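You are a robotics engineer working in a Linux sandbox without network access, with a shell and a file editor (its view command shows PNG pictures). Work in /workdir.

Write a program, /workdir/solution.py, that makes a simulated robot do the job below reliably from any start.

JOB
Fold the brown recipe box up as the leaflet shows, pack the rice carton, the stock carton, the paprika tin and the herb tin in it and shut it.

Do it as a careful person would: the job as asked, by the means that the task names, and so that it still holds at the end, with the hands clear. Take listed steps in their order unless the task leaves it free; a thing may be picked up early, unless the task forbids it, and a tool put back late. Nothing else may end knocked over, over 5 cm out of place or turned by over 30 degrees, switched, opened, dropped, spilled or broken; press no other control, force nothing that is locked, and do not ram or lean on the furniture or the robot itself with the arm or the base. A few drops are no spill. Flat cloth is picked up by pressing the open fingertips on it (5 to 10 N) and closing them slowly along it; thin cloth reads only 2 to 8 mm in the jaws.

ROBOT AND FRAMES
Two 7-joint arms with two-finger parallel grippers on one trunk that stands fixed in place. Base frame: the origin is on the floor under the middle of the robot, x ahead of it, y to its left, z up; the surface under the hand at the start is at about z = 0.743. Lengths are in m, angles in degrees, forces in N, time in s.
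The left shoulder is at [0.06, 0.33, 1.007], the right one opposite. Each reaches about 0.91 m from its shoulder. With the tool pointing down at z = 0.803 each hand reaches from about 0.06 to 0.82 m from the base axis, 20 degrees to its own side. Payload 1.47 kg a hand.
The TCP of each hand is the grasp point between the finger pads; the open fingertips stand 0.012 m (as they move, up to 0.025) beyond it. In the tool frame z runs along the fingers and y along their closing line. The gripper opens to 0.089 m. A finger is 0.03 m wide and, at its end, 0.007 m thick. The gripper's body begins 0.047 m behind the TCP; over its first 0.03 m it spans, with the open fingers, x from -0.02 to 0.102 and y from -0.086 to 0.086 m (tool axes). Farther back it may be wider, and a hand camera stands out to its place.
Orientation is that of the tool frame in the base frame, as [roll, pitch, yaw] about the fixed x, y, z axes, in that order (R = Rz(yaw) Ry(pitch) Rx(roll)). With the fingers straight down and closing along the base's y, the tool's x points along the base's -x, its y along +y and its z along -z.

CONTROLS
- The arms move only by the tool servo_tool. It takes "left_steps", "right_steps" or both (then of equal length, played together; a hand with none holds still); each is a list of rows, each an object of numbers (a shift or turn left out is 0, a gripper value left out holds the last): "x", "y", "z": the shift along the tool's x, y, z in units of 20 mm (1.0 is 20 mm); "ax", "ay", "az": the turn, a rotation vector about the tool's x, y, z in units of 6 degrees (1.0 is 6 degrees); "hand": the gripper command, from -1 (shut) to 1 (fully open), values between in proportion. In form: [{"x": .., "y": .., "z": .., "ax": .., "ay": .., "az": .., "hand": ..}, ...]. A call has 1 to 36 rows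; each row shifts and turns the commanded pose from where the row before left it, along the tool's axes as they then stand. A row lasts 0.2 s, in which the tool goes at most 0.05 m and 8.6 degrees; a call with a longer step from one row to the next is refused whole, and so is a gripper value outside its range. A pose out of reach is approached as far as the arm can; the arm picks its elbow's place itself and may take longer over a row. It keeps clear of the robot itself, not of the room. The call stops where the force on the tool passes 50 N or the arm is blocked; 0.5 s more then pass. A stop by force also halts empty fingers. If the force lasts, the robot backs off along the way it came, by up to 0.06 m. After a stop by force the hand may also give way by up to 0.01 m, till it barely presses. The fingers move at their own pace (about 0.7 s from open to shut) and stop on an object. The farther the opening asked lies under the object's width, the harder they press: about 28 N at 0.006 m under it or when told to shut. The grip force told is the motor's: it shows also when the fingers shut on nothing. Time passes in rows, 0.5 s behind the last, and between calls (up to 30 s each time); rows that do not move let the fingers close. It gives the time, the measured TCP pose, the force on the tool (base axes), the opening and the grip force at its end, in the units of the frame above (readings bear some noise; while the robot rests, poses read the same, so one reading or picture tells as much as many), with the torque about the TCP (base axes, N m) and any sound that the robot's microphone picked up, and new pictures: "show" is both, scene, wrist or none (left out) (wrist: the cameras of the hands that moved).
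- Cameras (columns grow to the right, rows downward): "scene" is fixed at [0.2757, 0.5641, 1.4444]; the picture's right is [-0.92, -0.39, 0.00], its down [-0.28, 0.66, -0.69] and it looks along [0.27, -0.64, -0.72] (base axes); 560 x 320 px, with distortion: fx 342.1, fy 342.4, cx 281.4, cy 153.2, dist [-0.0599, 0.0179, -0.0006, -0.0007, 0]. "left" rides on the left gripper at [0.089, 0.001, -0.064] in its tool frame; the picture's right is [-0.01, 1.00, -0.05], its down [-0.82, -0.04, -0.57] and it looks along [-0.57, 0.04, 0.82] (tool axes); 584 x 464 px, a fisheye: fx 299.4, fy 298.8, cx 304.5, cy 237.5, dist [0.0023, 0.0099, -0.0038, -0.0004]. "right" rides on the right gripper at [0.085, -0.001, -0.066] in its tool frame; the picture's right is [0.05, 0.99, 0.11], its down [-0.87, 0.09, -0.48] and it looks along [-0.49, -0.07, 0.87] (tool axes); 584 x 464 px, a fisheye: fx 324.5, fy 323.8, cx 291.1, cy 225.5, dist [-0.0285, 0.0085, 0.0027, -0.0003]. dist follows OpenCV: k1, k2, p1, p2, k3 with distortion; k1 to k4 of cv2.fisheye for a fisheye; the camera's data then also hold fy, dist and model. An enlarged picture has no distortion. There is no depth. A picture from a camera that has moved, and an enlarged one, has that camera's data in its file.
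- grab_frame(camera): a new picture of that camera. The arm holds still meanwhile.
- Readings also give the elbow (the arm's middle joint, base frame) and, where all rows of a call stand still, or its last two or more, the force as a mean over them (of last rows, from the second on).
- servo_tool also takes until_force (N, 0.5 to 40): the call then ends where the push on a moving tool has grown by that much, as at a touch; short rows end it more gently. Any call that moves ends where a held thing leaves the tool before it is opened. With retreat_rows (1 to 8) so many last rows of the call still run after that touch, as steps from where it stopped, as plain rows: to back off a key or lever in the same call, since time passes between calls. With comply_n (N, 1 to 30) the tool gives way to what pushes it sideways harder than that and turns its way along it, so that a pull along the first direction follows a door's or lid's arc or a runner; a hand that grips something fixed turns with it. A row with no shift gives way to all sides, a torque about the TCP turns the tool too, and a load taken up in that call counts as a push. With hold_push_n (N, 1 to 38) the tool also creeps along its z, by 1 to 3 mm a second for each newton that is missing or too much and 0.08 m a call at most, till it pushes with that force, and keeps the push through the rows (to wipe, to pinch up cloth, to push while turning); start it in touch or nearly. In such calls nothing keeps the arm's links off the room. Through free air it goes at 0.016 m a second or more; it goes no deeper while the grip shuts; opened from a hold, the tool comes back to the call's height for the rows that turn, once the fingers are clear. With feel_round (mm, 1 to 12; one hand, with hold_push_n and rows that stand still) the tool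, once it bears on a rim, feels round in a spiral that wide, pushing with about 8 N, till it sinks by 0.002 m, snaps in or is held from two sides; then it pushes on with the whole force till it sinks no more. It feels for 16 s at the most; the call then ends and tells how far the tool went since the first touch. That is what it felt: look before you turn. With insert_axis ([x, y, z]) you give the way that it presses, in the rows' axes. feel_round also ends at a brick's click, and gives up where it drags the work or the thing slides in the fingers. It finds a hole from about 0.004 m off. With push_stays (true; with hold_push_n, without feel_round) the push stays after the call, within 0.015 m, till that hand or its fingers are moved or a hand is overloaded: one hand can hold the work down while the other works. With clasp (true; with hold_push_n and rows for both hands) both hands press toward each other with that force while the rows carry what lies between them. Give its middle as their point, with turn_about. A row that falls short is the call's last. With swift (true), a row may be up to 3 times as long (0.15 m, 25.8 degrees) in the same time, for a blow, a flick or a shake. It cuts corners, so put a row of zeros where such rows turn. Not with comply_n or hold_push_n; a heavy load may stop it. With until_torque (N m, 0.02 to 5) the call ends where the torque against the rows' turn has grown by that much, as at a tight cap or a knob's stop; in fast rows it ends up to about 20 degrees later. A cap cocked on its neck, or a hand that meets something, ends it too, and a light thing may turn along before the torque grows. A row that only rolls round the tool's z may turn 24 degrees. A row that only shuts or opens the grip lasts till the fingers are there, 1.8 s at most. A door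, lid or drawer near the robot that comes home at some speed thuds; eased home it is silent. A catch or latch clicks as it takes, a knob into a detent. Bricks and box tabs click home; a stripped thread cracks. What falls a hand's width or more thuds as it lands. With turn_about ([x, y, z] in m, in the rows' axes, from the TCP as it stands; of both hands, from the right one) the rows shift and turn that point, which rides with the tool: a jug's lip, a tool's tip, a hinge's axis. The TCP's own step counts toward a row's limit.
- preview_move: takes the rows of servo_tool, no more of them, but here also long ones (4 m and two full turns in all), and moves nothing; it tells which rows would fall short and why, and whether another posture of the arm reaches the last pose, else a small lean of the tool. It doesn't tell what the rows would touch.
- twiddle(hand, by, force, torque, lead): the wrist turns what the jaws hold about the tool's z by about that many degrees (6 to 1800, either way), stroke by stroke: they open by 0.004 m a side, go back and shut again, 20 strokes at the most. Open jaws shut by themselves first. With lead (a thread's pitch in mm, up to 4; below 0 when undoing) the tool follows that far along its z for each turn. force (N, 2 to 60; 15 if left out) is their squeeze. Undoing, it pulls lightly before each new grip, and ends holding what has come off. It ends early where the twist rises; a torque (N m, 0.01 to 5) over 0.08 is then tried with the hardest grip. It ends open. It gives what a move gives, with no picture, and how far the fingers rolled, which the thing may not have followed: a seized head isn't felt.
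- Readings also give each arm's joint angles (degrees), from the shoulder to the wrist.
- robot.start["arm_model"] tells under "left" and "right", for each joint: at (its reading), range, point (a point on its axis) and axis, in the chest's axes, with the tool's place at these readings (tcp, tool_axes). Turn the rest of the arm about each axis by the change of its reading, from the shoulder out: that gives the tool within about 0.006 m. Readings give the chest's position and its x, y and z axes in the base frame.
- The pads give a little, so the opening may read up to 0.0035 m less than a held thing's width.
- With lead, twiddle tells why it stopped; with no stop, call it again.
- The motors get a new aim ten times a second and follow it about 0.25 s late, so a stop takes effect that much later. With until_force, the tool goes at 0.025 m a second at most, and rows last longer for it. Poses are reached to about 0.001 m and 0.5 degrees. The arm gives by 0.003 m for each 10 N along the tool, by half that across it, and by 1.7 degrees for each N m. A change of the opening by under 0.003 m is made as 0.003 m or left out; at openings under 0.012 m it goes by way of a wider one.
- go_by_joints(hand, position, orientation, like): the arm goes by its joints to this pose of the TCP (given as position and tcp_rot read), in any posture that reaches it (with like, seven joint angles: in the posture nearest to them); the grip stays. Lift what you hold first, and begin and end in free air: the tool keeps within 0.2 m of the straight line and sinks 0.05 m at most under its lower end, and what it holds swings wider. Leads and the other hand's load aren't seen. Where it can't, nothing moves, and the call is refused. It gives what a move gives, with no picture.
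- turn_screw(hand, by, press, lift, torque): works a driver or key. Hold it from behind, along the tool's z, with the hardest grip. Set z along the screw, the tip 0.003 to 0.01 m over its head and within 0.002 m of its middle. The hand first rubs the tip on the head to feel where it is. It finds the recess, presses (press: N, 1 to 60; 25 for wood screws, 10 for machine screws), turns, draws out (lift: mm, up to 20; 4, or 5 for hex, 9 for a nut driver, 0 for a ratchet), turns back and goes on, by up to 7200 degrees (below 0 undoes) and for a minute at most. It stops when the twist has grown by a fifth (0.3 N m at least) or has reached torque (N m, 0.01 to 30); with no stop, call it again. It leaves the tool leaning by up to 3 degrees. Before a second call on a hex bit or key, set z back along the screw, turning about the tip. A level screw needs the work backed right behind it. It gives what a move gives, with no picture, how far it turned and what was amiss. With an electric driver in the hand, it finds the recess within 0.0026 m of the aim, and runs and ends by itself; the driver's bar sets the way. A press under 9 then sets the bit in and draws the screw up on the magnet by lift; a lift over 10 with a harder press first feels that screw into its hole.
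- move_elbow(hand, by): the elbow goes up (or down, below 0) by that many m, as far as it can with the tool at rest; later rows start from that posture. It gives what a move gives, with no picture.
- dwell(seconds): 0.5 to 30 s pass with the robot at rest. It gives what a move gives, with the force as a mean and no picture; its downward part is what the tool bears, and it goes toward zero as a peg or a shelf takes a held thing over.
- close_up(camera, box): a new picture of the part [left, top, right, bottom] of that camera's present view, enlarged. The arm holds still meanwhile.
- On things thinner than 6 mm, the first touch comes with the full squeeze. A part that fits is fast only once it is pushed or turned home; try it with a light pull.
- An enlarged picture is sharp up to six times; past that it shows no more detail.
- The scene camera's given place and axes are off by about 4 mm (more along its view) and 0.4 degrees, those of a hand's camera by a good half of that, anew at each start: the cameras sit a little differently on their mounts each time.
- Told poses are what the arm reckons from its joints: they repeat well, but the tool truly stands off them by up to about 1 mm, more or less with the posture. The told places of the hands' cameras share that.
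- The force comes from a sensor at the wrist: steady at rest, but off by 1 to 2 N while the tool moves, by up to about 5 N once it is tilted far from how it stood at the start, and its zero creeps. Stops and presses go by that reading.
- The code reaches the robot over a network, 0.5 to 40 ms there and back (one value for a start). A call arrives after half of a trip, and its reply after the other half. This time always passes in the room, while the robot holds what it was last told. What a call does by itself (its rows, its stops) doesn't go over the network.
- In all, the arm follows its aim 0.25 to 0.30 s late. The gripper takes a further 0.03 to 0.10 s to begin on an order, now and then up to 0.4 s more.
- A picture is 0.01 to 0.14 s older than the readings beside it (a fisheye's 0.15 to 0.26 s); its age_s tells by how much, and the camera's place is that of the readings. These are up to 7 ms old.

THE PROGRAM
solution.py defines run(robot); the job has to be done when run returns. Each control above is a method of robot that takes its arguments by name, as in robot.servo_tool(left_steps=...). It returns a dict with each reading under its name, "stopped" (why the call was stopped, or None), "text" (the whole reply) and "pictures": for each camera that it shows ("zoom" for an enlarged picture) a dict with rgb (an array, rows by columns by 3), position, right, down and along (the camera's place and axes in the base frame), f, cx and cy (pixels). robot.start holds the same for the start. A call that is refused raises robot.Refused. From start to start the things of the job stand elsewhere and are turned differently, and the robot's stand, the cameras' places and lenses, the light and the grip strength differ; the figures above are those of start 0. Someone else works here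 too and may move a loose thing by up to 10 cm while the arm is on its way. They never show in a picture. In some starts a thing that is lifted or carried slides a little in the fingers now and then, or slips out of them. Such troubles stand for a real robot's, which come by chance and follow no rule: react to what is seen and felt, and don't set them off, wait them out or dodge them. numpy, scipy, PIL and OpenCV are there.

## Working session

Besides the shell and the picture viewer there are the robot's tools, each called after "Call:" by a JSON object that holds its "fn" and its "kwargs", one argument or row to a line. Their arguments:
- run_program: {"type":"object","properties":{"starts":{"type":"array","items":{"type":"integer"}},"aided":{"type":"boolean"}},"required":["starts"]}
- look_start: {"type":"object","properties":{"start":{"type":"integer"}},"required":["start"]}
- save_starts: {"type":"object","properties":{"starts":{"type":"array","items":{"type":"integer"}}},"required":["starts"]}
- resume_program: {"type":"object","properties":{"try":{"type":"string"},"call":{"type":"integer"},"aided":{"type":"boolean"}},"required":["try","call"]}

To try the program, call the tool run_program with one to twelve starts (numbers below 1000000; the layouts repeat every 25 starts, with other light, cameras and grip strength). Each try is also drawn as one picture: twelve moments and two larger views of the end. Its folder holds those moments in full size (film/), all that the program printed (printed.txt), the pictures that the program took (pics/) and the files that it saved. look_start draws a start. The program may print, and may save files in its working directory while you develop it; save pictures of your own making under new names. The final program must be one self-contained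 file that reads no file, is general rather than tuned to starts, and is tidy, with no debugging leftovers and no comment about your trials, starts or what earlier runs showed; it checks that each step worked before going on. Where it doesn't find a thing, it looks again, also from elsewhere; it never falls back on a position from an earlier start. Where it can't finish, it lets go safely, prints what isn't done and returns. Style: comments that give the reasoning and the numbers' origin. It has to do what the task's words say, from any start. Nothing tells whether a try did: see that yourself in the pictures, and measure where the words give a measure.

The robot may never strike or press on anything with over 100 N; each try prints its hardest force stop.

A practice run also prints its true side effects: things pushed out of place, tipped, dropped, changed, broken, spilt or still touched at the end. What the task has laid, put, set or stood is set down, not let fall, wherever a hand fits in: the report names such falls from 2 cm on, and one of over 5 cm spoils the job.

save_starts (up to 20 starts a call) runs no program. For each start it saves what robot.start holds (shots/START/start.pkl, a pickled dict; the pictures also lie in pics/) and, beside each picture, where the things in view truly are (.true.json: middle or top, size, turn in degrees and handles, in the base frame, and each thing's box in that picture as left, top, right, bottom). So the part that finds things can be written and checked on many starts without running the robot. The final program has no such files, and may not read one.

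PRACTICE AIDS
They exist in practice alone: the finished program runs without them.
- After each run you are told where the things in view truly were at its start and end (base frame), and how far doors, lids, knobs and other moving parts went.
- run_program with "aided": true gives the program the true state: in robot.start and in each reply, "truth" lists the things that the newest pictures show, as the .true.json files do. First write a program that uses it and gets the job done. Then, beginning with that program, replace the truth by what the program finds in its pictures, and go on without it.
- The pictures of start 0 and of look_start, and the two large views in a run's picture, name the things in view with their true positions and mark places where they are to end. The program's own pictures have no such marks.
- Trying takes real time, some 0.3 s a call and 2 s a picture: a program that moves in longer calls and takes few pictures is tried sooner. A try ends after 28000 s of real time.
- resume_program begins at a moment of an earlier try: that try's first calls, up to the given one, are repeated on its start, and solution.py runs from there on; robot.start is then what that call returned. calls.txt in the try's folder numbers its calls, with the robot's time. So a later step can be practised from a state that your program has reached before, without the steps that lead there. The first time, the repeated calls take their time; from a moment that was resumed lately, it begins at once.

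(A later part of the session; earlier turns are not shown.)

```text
    felt_level = tuck_in(bench, hand)
  File "solution.py", line 1827, in g
    r=f(*a,**k)
  File "solution.py", line 1712, in tuck_in
    first = max(55, 101 - box.folds["lid"])
                          ~~~~~~~~~^^^^^^^
KeyError: 'lid'

start 252: the program ran to its end; ended at 399 s after 180 calls; force stops 0; side effects: none; picture: runs/063_start252/film.png
truly, at the start (base frame, m): brown recipe box middle [0.507, -0.148, 0.742], turned -81.0 degrees; rice carton middle [0.513, 0.185, 0.756], turned -92.0 degrees; brown recipe box inside top [0.511, -0.147, 0.744], turned -81.0 degrees; stock carton middle [0.427, -0.437, 0.755], turned -93.0 degrees; paprika tin middle [0.669, 0.111, 0.755], turned -97.0 degrees; herb tin middle [0.639, -0.361, 0.755], turned -96.0 degrees; brown recipe box left front ear middle [0.387, -0.026, 0.742], turned to -0.0 degrees (shut 90.0, open 0.0); brown recipe box left inner wall middle [0.472, 0.064, 0.742], turned to 0.0 degrees (shut 90.0, open 0.0); brown recipe box left wall top middle [0.478, 0.03, 0.742], turned to 0.0 degrees (shut 90.0, open 0.0); brown recipe box left outer wall middle [0.484, -0.005, 0.742], turned to 0.0 degrees (shut 90.0, open 0.0); brown recipe box right front ear middle [0.432, -0.302, 0.742], turned to -0.0 degrees (shut 90.0, open 0.0); brown recipe box right wall top middle [0.536, -0.326, 0.742], turned to 0.0 degrees (shut 90.0, open 0.0); brown recipe box right inner wall middle [0.542, -0.36, 0.742], turned to 0.0 degrees (shut 90.0, open 0.0); brown recipe box left back ear middle [0.582, 0.006, 0.742], turned to 0.0 degrees (shut 90.0, open 0.0); brown recipe box right outer wall middle [0.531,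 -0.291, 0.742], turned to 0.0 degrees (shut 90.0, open 0.0); brown recipe box front wall middle [0.408, -0.164, 0.742], turned to 0.0 degrees (shut 90.0, open 0.0)
truly, at the end (base frame, m): brown recipe box middle [0.483, -0.039, 0.742], turned -92.0 degrees; rice carton middle [0.677, 0.199, 0.756], turned -94.0 degrees; brown recipe box inside top [0.487, -0.039, 0.744], turned -92.0 degrees; stock carton middle [0.427, -0.437, 0.755], turned -93.0 degrees; paprika tin middle [0.715, 0.115, 0.755], turned -101.0 degrees; herb tin middle [0.639, -0.361, 0.755], turned -96.0 degrees; brown recipe box left front ear middle [0.44, 0.07, 0.78], turned to 93.0 degrees (shut 90.0, open 0.0); brown recipe box left back ear middle [0.534, 0.07, 0.78], turned to 86.8 degrees (shut 90.0, open 0.0); brown recipe box right inner wall middle [0.479, -0.17, 0.819], turned to 54.9 degrees (shut 90.0, open 0.0); brown recipe box left outer wall middle [0.488, 0.106, 0.742], turned to -0.0 degrees (shut 90.0, open 0.0); brown recipe box left lid wing middle [0.595, 0.083, 0.868], turned to 0.0 degrees (shut 90.0, open 0.0); brown recipe box left wall top middle [0.489, 0.141, 0.742], turned to 0.1 degrees (shut 90.0, open 0.0); brown recipe box right wall top middle [0.478, -0.193, 0.795], turned to 33.5 degrees (shut 90.0, open 0.0); brown recipe box right lid wing middle [0.583, -0.167, 0.87], turned to 9.3 degrees (shut 90.0, open 0.0); brown recipe box right front ear middle [0.433, -0.146, 0.78], turned to 90.1 degrees (shut 90.0, open 0.0); brown recipe box front wall middle [0.406, -0.037, 0.773], turned to 74.4 degrees (shut 90.0, open 0.0)
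truly, parts that move: brown recipe box left front ear turns from 90 (shut) to 0 (open) degrees: -0 at the start, -0 to 164.3 on the way, 93 at the end; brown recipe box left inner wall turns from 90 (shut) to 0 (open) degrees: 0 at the start, 0 to 0 on the way, 0 at the end; brown recipe box left wall top turns from 90 (shut) to 0 (open) degrees: 0 at the start, 0 to 0.1 on the way, 0.1 at the end; brown recipe box left outer wall turns from 90 (shut) to 0 (open) degrees: 0 at the start, 0 to 1.2 on the way, -0 at the end; brown recipe box right front ear turns from 90 (shut) to 0 (open) degrees: -0 at the start, -0 to 165.5 on the way, 90.1 at the end; brown recipe box right wall top turns from 90 (shut) to 0 (open) degrees: 0 at the start, 0 to 64.8 on the way, 33.5 at the end; brown recipe box right inner wall turns from 90 (shut) to 0 (open) degrees: 0 at the start, 0 to 107.1 on the way, 54.9 at the end; brown recipe box left back ear turns from 90 (shut) to 0 (open) degrees: 0 at the start, -0.1 to 146.8 on the way, 86.8 at the end
Stopped: the right inner wall jams. Not done: rolling the side walls in, packing the goods, folding the lid's wings, shutting the lid.

start 237: the program ran to its end; ended at 735 s after 396 calls; force stops 0; side effects: none; picture: runs/063_start237/film.png
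truly, at the start (base frame, m): brown recipe box middle [0.565, 0.113, 0.739], turned 179.0 degrees; rice carton middle [0.49, 0.328, 0.753], turned -106.0 degrees; brown recipe box inside top [0.565, 0.109, 0.741], turned 179.0 degrees; stock carton middle [0.689, -0.267, 0.752], turned -142.0 degrees; paprika tin middle [0.432, -0.278, 0.752], turned -108.0 degrees; herb tin middle [0.66, 0.269, 0.752], turned -114.0 degrees; brown recipe box right lid wing middle [0.443, -0.088, 0.739], turned to 0.0 degrees (shut 90.0, open 0.0); brown recipe box right front ear middle [0.428, 0.216, 0.739], turned to -0.0 degrees (shut 90.0, open 0.0); brown recipe box tuck flap middle [0.559, -0.185, 0.739], turned to 0.0 degrees (shut 90.0, open 0.0); brown recipe box lid middle [0.561, -0.089, 0.739], turned to 0.0 degrees (shut 90.0, open 0.0); brown recipe box right back ear middle [0.425, 0.015, 0.739], turned to 0.0 degrees (shut 90.0, open 0.0); brown recipe box right wall top middle [0.395, 0.116, 0.739], turned to 0.0 degrees (shut 90.0, open 0.0); brown recipe box right outer wall middle [0.427, 0.115, 0.739], turned to -0.0 degrees (shut 90.0, open 0.0); brown recipe box right inner wall middle [0.364, 0.117, 0.739], turned to -0.0 degrees (shut 90.0, open 0.0); brown recipe box back wall middle [0.563, 0.011, 0.739], turned to -0.0 degrees (shut 90.0, open 0.0); brown recipe box front wall middle [0.566, 0.215, 0.739], turned to 0.0 degrees (shut 90.0, open 0.0)
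truly, at the end (base frame, m): brown recipe box middle [0.494, 0.026, 0.739], turned -95.0 degrees; rice carton middle [0.499, 0.074, 0.756], turned 86.0 degrees; brown recipe box inside top [0.498, 0.026, 0.741], turned -95.0 degrees; stock carton middle [0.491, -0.033, 0.755], turned -95.0 degrees; paprika tin middle [0.538, 0.015, 0.755], turned -73.0 degrees; herb tin middle [0.461, 0.019, 0.755], turned -170.0 degrees; brown recipe box left lid wing middle [0.554, 0.118, 0.87], turned to 92.6 degrees (shut 90.0, open 0.0); brown recipe box right lid wing middle [0.539, -0.074, 0.87], turned to 92.2 degrees (shut 90.0, open 0.0); brown recipe box left wall top middle [0.502, 0.132, 0.796], turned to 94.0 degrees (shut 90.0, open 0.0); brown recipe box right wall top middle [0.486, -0.079, 0.796], turned to 92.8 degrees (shut 90.0, open 0.0); brown recipe box left outer wall middle [0.502, 0.135, 0.768], turned to 89.5 degrees (shut 90.0, open 0.0); brown recipe box left inner wall middle [0.502, 0.128, 0.768], turned to 85.2 degrees (shut 90.0, open 0.0); brown recipe box right outer wall middle [0.485, -0.082, 0.768], turned to 89.5 degrees (shut 90.0, open 0.0); brown recipe box right inner wall middle [0.486, -0.075, 0.768], turned to 86.5 degrees (shut 90.0, open 0.0); brown recipe box front wall middle [0.421, 0.032, 0.768], turned to 89.5 degrees (shut 90.0, open 0.0); brown recipe box tuck flap middle [0.568, 0.02, 0.965], turned to 0.2 degrees (shut 90.0, open 0.0)
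truly, parts that move: brown recipe box right lid wing turns from 90 (shut) to 0 (open) degrees: 0 at the start, 0 to 172 on the way, 92.2 at the end; brown recipe box right front ear turns from 90 (shut) to 0 (open) degrees: -0 at the start, -0 to 164.3 on the way, 89.6 at the end; brown recipe box tuck flap turns from 90 (shut) to 0 (open) degrees: 0 at the start, -0.3 to 2.3 on the way, 0.2 at the end; brown recipe box lid turns from 90 (shut) to 0 (open) degrees: 0 at the start, -2.6 to 8.4 on the way, -0.2 at the end; brown recipe box right back ear turns from 90 (shut) to 0 (open) degrees: 0 at the start, -0.2 to 147.2 on the way, 89.6 at the end; brown recipe box right wall top turns from 90 (shut) to 0 (open) degrees: 0 at the start, 0 to 93.9 on the way, 92.8 at the end; brown recipe box right outer wall turns from 90 (shut) to 0 (open) degrees: -0 at the start, -0.1 to 90.5 on the way, 89.5 at the end; brown recipe box right inner wall turns from 90 (shut) to 0 (open) degrees: -0 at the start, -0 to 108.7 on the way, 86.5 at the end
Traceback (most recent call last):
  File "solution.py", line 1883, in run
    try: _run(LOG)
         ~~~~^^^^^
  File "solution.py", line 1787, in run
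    step(bench)
    ~~~~^^^^^^^
  File "solution.py", line 1827, in g
    r=f(*a,**k)
  File "solution.py", line 1760, in shut_lid
    felt_level = tuck_in(bench, hand)
  File "solution.py", line 1827, in g
    r=f(*a,**k)
  File "solution.py", line 1712, in tuck_in
    first = max(55, 101 - box.folds["lid"])
                          ~~~~~~~~~^^^^^^^
KeyError: 'lid'
```

```bash
cd /workdir && ls && wc -l src/*.py
```

```text
MUJOCO_LOG.TXT
__pycache__
bw.py
bw2.py
cam.py
ck.py
cs.py
dev
dv.py
ed.py
exp
f2.sh
fk.py
fk.sh
fk2.py
gr.py
ib.py
ie.sh
it.py
jj.py
kin.py
lg.sh
lint.py
lp.py
ls.py
mk.sh
mont.py
o1.py
o2.py
o3.py
off.py
ov.py
pics
pk.py
pv.py
rep.py
runs
shots
sm.py
solution.py
src
start0
tq.py
tr.py
v
vt.py
wb.py
z.sh
  256 src/a_base.py
   95 src/b_box.py
  390 src/c_vision.py
  134 src/d_bench.py
  359 src/e_goods.py
  534 src/f_fold.py
   24 src/g_run.py
 1792 total
```

```bash
cd /workdir && cat src/a_base.py src/b_box.py
```

```text
import contextlib
import re

import cv2
import numpy as np
from scipy import ndimage, optimize
from scipy.spatial.transform import Rotation

HANDS = ("left", "right")
SIDE = {"left": -1, "right": 1}
OTHER = {"left": "right", "right": "left"}
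UP = np.array([0.0, 0.0, 1.0])

# The gripper, from the robot's description.
OPEN = 0.089
FINGER_WIDTH = 0.031
FINGER_END = 0.0065
# A row may go 0.05 m and 8.6 degrees; a call has 36 rows at most.
ROW_SHIFT, ROW_TURN, CALL_ROWS, ROW_TIME = 0.045, 8.3, 36, 0.2


class Trouble(Exception):
    """A step did not work and cannot be put right."""


# ---------------------------------------------------------------- geometry

def sin(degrees):
    return np.sin(np.radians(degrees))


def cos(degrees):
    return np.cos(np.radians(degrees))


def vec(*values):
    return np.array(values, float)


def unit(v):
    v = np.asarray(v, float)
    return v / np.linalg.norm(v, axis=-1, keepdims=True)


def turn(axis, degrees):
    return Rotation.from_rotvec(unit(axis) * np.radians(degrees)).as_matrix()


def wrap(degrees, period=360.0):
    return (degrees + period / 2) % period - period / 2


def sweep(first, last, step):
    """Values from first (left out) to last, no more than step apart."""
    return np.linspace(first, last, max(1, int(np.ceil(abs(last - first) / step))) + 1)[1:]


def tip_reach(opening):
    """How far the fingertips stand beyond the TCP. They swing on 55 mm links, which gives
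    the 12 mm (open) to 25 mm of the robot's description."""
    return np.sqrt(0.055 ** 2 - (opening / 2 - 0.009) ** 2) - 0.030


def finger_thickness(height):
    """From the pad's face to the finger's back, at a height above its tip (measured on the gripper)."""
    return np.interp(height, (0.040, 0.045, 0.050, 0.058), (0.013, 0.017, 0.023, 0.033))


class Pose:
    """A hand's TCP, its axes (as columns) and its opening, in the base frame."""

    def __init__(self, p, axes, opening):
        self.p, self.axes, self.opening = np.asarray(p, float), axes, opening

    def moved(self, shift):
        return Pose(self.p + shift, self.axes, self.opening)

    def opened(self, opening):
        return Pose(self.p, self.axes, opening)

    def turned(self, point, axis, degrees):
        r = turn(axis, degrees)
        return Pose(point + r @ (self.p - point), r @ self.axes, self.opening)

    @property
    def tip(self):
        return self.p + self.axes[:, 2] * tip_reach(self.opening)

    def extent(self, direction):
        """How far the fingertips' corners stand out from their middle in a direction."""
        x, y, _ = np.abs(direction @ self.axes)
        return x * FINGER_WIDTH / 2 + y * (self.opening / 2 + FINGER_END)

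    def backed(self, direction, gap=0.0):
        """Set back so that the leading corner, not the middle, is a gap short of the tip's place."""
        return self.moved(-direction * (self.extent(direction) + gap))


def hand_axes(hand, lean, spin):
    """Tool axes from a lean (the level direction in which the wrist lies from the fingertips,
    as long as the tilt in degrees) and a spin. At spin 0 the hand's camera is on the robot's
    side, at 90 toward the other hand; the last joint allows about 0 to 320 on both arms."""
    tilt = Rotation.from_rotvec(np.radians([-lean[1], lean[0], 0.0])).as_matrix()
    return tilt @ turn(UP, -SIDE[hand] * spin) @ np.diag([-1.0, 1.0, -1.0])


def lean_and_spin(hand, axes):
    """The inverse of hand_axes."""
    wrist = -axes[:, 2]
    level = np.hypot(wrist[0], wrist[1])
    lean = wrist[:2] / max(level, 1e-9) * np.degrees(np.arctan2(level, wrist[2]))
    x = hand_axes(hand, lean, 0).T @ axes[:, 0]
    return lean, (SIDE[hand] * np.degrees(np.arctan2(x[1], x[0])) + 45) % 360 - 45


# ---------------------------------------------------------------- the arms

class Arms:
    """Moves the hands through absolute poses. Rows count from the commanded pose, not the
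    measured one, so that pose is tracked here. Both hands get rows in every call, which keeps
    up the push of a hand that holds the work."""

    def __init__(self, robot):
        self.robot, self.reply = robot, robot.start
        self.aim = {hand: self.measured(hand) for hand in HANDS}
        self.zero = {hand: np.zeros(3) for hand in HANDS}
        self.heard, self.carrier = "", None

    def measured(self, hand):
        axes = Rotation.from_euler("xyz", self.reply[hand + "_tcp_rot"], degrees=True)
        return Pose(self.reply[hand + "_position"], axes.as_matrix(), self.reply[hand + "_width"])

    def tare(self, hand):
        """The wrist sensor's zero depends on the tilt, so it is taken anew before a touch."""
        self.zero[hand] = np.array(self.reply[hand + "_force"])

    def settle(self, hand):
        """For a hand in free air. The elbow wanders over many moves, which uses up the last
        joint's range; with an upright hand the fifth joint shows how far. Relative rows add up
        their errors, by some 2 mm in a long swing. Both are put right, and the sensor is tared."""
        goal = self.aim[hand]
        if goal.axes[2, 2] < -0.99 and abs(self.reply[hand + "_joint angles"][4]) > 22:
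            with contextlib.suppress(self.robot.Refused):
                self.reply = self.robot.move_elbow(hand=hand, by=0.2)
        drift = self.measured(hand).p - goal.p
        if np.linalg.norm(drift) > 0.0013 and np.linalg.norm(self.reply[hand + "_force"]) < 6:
            self.aim[hand] = goal.moved(drift)
            self.move(hand, goal)
        self.tare(hand)

    def force(self, hand):
        return np.array(self.reply[hand + "_force"]) - self.zero[hand]

    @staticmethod
    def _row(a, b):
        shift = a.axes.T @ (b.p - a.p) / 0.02
        twist = Rotation.from_matrix(a.axes.T @ b.axes).as_rotvec(degrees=True) / 6
        grip = np.clip(2 * b.opening / OPEN - 1, -1, 1)
        return dict(zip(("x", "y", "z", "ax", "ay", "az", "hand"), map(float, [*shift, *twist, grip])))

    def fill(self, paths, step=ROW_SHIFT):
        """Both hands' paths, equally long and cut into pieces that fit a row."""
        filled = {hand: [self.aim[hand]] for hand in HANDS}
        for i in range(max(len(path) for path in paths.values())):
            legs, count = {}, 1
            for hand in HANDS:
                a = filled[hand][-1]
                b = paths[hand][i] if i < len(paths.get(hand, ())) else a
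                twist = Rotation.from_matrix(a.axes.T @ b.axes).as_rotvec()
                legs[hand] = a, b, twist
                count = max(count, int(np.ceil(np.linalg.norm(b.p - a.p) / step)),
                            int(np.ceil(np.degrees(np.linalg.norm(twist)) / ROW_TURN)))
            for hand, (a, b, twist) in legs.items():
                for t in np.arange(1, count + 1) / count:
                    filled[hand].append(Pose(a.p + t * (b.p - a.p),
                                             a.axes @ Rotation.from_rotvec(t * twist).as_matrix(),
                                             a.opening + t * (b.opening - a.opening)))
        return filled

    def play(self, paths, step=ROW_SHIFT, **options):
        """Runs {hand: [poses]} together. True if an until_force touch ended it."""
        while any(paths.values()):
            filled = self.fill(paths, step)
            rows = {hand + "_steps": [self._row(a, b) for a, b in zip(poses, poses[1:CALL_ROWS + 1])]
                    for hand, poses in filled.items()}
            self.reply = self.robot.servo_tool(**rows, **options)
            self.heard += str(self.reply.get("heard", ""))
            stopped, text = self.reply["stopped"], self.reply["text"]
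            row = re.search(r"stopped in row (\d+)", text)
            done = int(row.group(1)) if row else len(rows["left_steps"])
            short = [hand for hand in HANDS if hand + " hand out of reach" in text]
            for hand, poses in filled.items():
                lost = stopped or hand in short
                self.aim[hand] = self.measured(hand).opened(poses[done].opening) if lost else poses[done]
            # The robot also stops when a flap that slides between the open fingers leaves one of them.
            false_alarm = stopped and "left the tool" in stopped and not self.carrier
            if stopped and not false_alarm and "until_force" in options:
                return True
            if short or (stopped and not false_alarm):
                raise Trouble(stopped or f"the {short[0]} hand fell short of its aim")
            paths = {hand: poses[done + (not stopped):] for hand, poses in filled.items()}
        return False

    def move(self, hand, *poses, step=ROW_SHIFT, **options):
        return self.play({hand: list(poses)}, step, **options)

    def shift(self, hand, by, step=ROW_SHIFT):
        self.move(hand, self.aim[hand].moved(by), step=step)

    def wait(self, seconds):
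        self.move("left", *[self.aim["left"]] * max(1, round(seconds / ROW_TIME)))

    def route(self, hand, goal, height, start=None):
        """Poses that go up to a fingertip height, over and down to the goal. Lean and spin change
        on the way over, so the last joint always turns the way that it can. A hand that leans
        toward its own shoulder lines up with the forearm, where the wrist flips; so the way to
        and from a lean toward the robot bulges toward the other arm."""
        start = start or self.aim[hand]
        a, b = (pose.tip + UP * max(0.0, height - pose.tip[2]) for pose in (start, goal))
        (lean_a, spin_a), (lean_b, spin_b) = (lean_and_spin(hand, pose.axes) for pose in (start, goal))
        around = any(lean[0] < -12 and SIDE[hand] * lean[1] > -12 for lean in (lean_a, lean_b))
        bulge = vec(0, SIDE[hand] * 15) * (around and np.linalg.norm(lean_b - lean_a) > 15)
        swing = np.hypot(spin_b - spin_a, np.linalg.norm(lean_b - lean_a) + 2 * np.linalg.norm(bulge))
        count = int(max(np.linalg.norm(b - a) / ROW_SHIFT, swing / ROW_TURN) * 1.1) + 1
        poses = [start.moved(a - start.tip)]
        for t in np.arange(1, count + 1) / count:
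            lean = lean_a + t * (lean_b - lean_a) + 4 * t * (1 - t) * bulge
            axes = hand_axes(hand, lean, spin_a + t * (spin_b - spin_a))
            poses.append(Pose(a + t * (b - a) - axes[:, 2] * tip_reach(goal.opening), axes, goal.opening))
        # Stops act 0.25 s late; at 12 mm a row a knock on the way down stays well under 100 N.
        return poses + [goal.moved(UP * z) for z in sweep(b[2] - goal.tip[2], 0, 0.012)]

    def reseat(self, hand, pose):
        """Goes to a pose in the posture that all later moves count on: elbow up and a little
        outward, wrist not flipped, last joint far from its ends."""
        orientation = Rotation.from_matrix(pose.axes).as_euler("xyz", degrees=True)
        self.reply = self.robot.go_by_joints(hand=hand, position=pose.p.tolist(), orientation=orientation.tolist(),
                                             like=[20, -15, -5, 130, -2, 62, -78])
        self.aim[hand] = pose.opened(self.aim[hand].opening)

    def press(self, hand, direction, newtons, travel, step=0.0015):
        """Advances in small steps until the hand pushes with that force; False if it has gone
        the travel without. Arm and fingers together give about 1 mm for 2.2 N."""
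        gone = 0.0
        for _ in range(int(travel / step) + 6):
            missing = newtons + self.force(hand) @ direction
            if abs(missing) < 0.15 * newtons + 0.3:
                return True
            if gone >= travel:
                break
            advance = np.clip(missing / 2200, -step, step)
            self.shift(hand, direction * advance)
            gone += advance
        return -self.force(hand) @ direction > 0.5 * newtons


# ---------------------------------------------------------------- the box

CARD = 0.003


def cut_pattern(length, width, height):
    """The flat blank that the leaflet draws, for a box of that size. Coordinates: u along the
    box's length to the right, v from the front wall toward the lid, from the floor's middle.
    Gives {panel: (parent, a point of its crease, the way it points from there, outline)}.
    The allowances are the die's: one card thickness for each layer that a panel has to pass."""
    a, b = length / 2, width / 2
    ear, lid = a - 0.0035, a - 0.0112
    rim = b + height
    nose = rim + width - 0.003
    ear_end, wing, tuck = ear + b - 0.0045, 0.85 * height, 0.9 * height
    inner, inner_end = a + height + 0.007, a + 2 * height + 0.0057

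    def both(half):
        return half + [(-u, v) for u, v in half[::-1]]

    panels = {
        "floor": (None, (0, 0), (0, 1), both([(a, -b), (a, b)])),
        "front": ("floor", (0, -b), (0, -1), both([(ear, -rim), (ear, -b)])),
        "back": ("floor", (0, b), (0, 1), both([(ear, b), (ear, rim)])),
        "lid": ("back", (0, rim), (0, 1), both([(lid, rim), (lid, nose)])),
        "tuck": ("lid", (0, nose), (0, 1), both([
            (lid - 0.003, nose), (lid - 0.004, nose + tuck - 0.02),
            (lid - 0.010, nose + tuck - 0.006), (lid - 0.024, nose + tuck)])),
    }
    for hand, s in SIDE.items():
        half = {
            "outer": ("floor", a, [(a, -b - 0.001), (a + height, -b - 0.001),
                                   (a + height, b + 0.001), (a, b + 0.001)]),
            "top": (hand + " outer", a + height, [(a + height, 0.0025 - b), (inner, 0.0025 - b),
                                                  (inner, b - 0.0025), (a + height, b - 0.0025)]),
            "inner": (hand + " top", inner, [(inner, 0.0025 - b), (inner_end, 0.006 - b),
                                             (inner_end, b - 0.006), (inner, b - 0.0025)]),
            "wing": ("lid", lid, [(lid, rim + 0.003), (lid + 0.15 * wing, rim + 0.0045),
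                                  (lid + 0.45 * wing, rim + 0.11 * width),
                                  (lid + 0.72 * wing, rim + 0.24 * width),
                                  (lid + wing, rim + 0.44 * width), (lid + wing, nose - 0.027),
                                  (lid, nose - 0.008)]),
        }
        for wall, t in (("front", -1), ("back", 1)):
            outline = [(ear, b + 0.0035), (ear_end, b + 0.003), (ear_end, rim - 0.018),
                       (ear + 0.6 * (ear_end - ear), rim - 0.0045), (ear, rim - 0.002)]
            half[wall + " ear"] = (wall, ear, [(u, t * v) for u, v in outline[::t]])
        for name, (parent, crease, outline) in half.items():
            panels[f"{hand} {name}"] = (parent, (s * crease, 0), (s, 0), [(s * u, v) for u, v in outline[::s]])
    return panels


class Box:
    """Where the box lies, how large it is and how far each crease is folded (degrees).
    Its origin is on the table under the floor's middle; at heading 0 the lid points along x."""

    def __init__(self, origin, heading, size, folds=None):
        self.origin, self.heading = np.array(origin, float), float(heading)
        self.length, self.width, self.height = self.size = tuple(size)
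        self.folds = dict(folds or {})

    @property
    def axes(self):
        return turn(UP, self.heading - 90)

    def moved(self, origin, heading):
        return Box(origin, heading, self.size, self.folds)

    def way(self, hand, out, back, up):
        """A direction, with the first coordinate counted toward that hand's own side."""
        return self.axes @ vec(SIDE[hand] * out, back, up)

    def at(self, hand, out, back, up):
        return self.origin + self.way(hand, out, back, up)

    def pose(self, hand, tip, lean=(0, 0), spin=0, opening=0.0):
        """The hand with the middle of its fingertips at a point, leaning (outward, backward)."""
        axes = hand_axes(hand, self.way(hand, *lean, 0), spin - SIDE[hand] * self.heading)
        return Pose(tip - axes[:, 2] * tip_reach(opening), axes, opening)

    def panels(self):
        """{panel: (outline of its middle plane, normal of its inner face)} in the base frame."""
        frames, placed = {None: (self.axes, self.origin + UP * CARD / 2)}, {}
        for name, (parent, crease, way, outline) in cut_pattern(*self.size).items():
            r, t = frames[parent]
            fold = turn((way[1], -way[0], 0), self.folds.get(name, 0.0))
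            crease = vec(*crease, 0)
            r, t = frames[name] = r @ fold, t + r @ (crease - fold @ crease)
            placed[name] = np.array(outline) @ r[:, :2].T + t, r[:, 2]
        return placed

    def outlines(self):
        return [outline for outline, _ in self.panels().values()]
```

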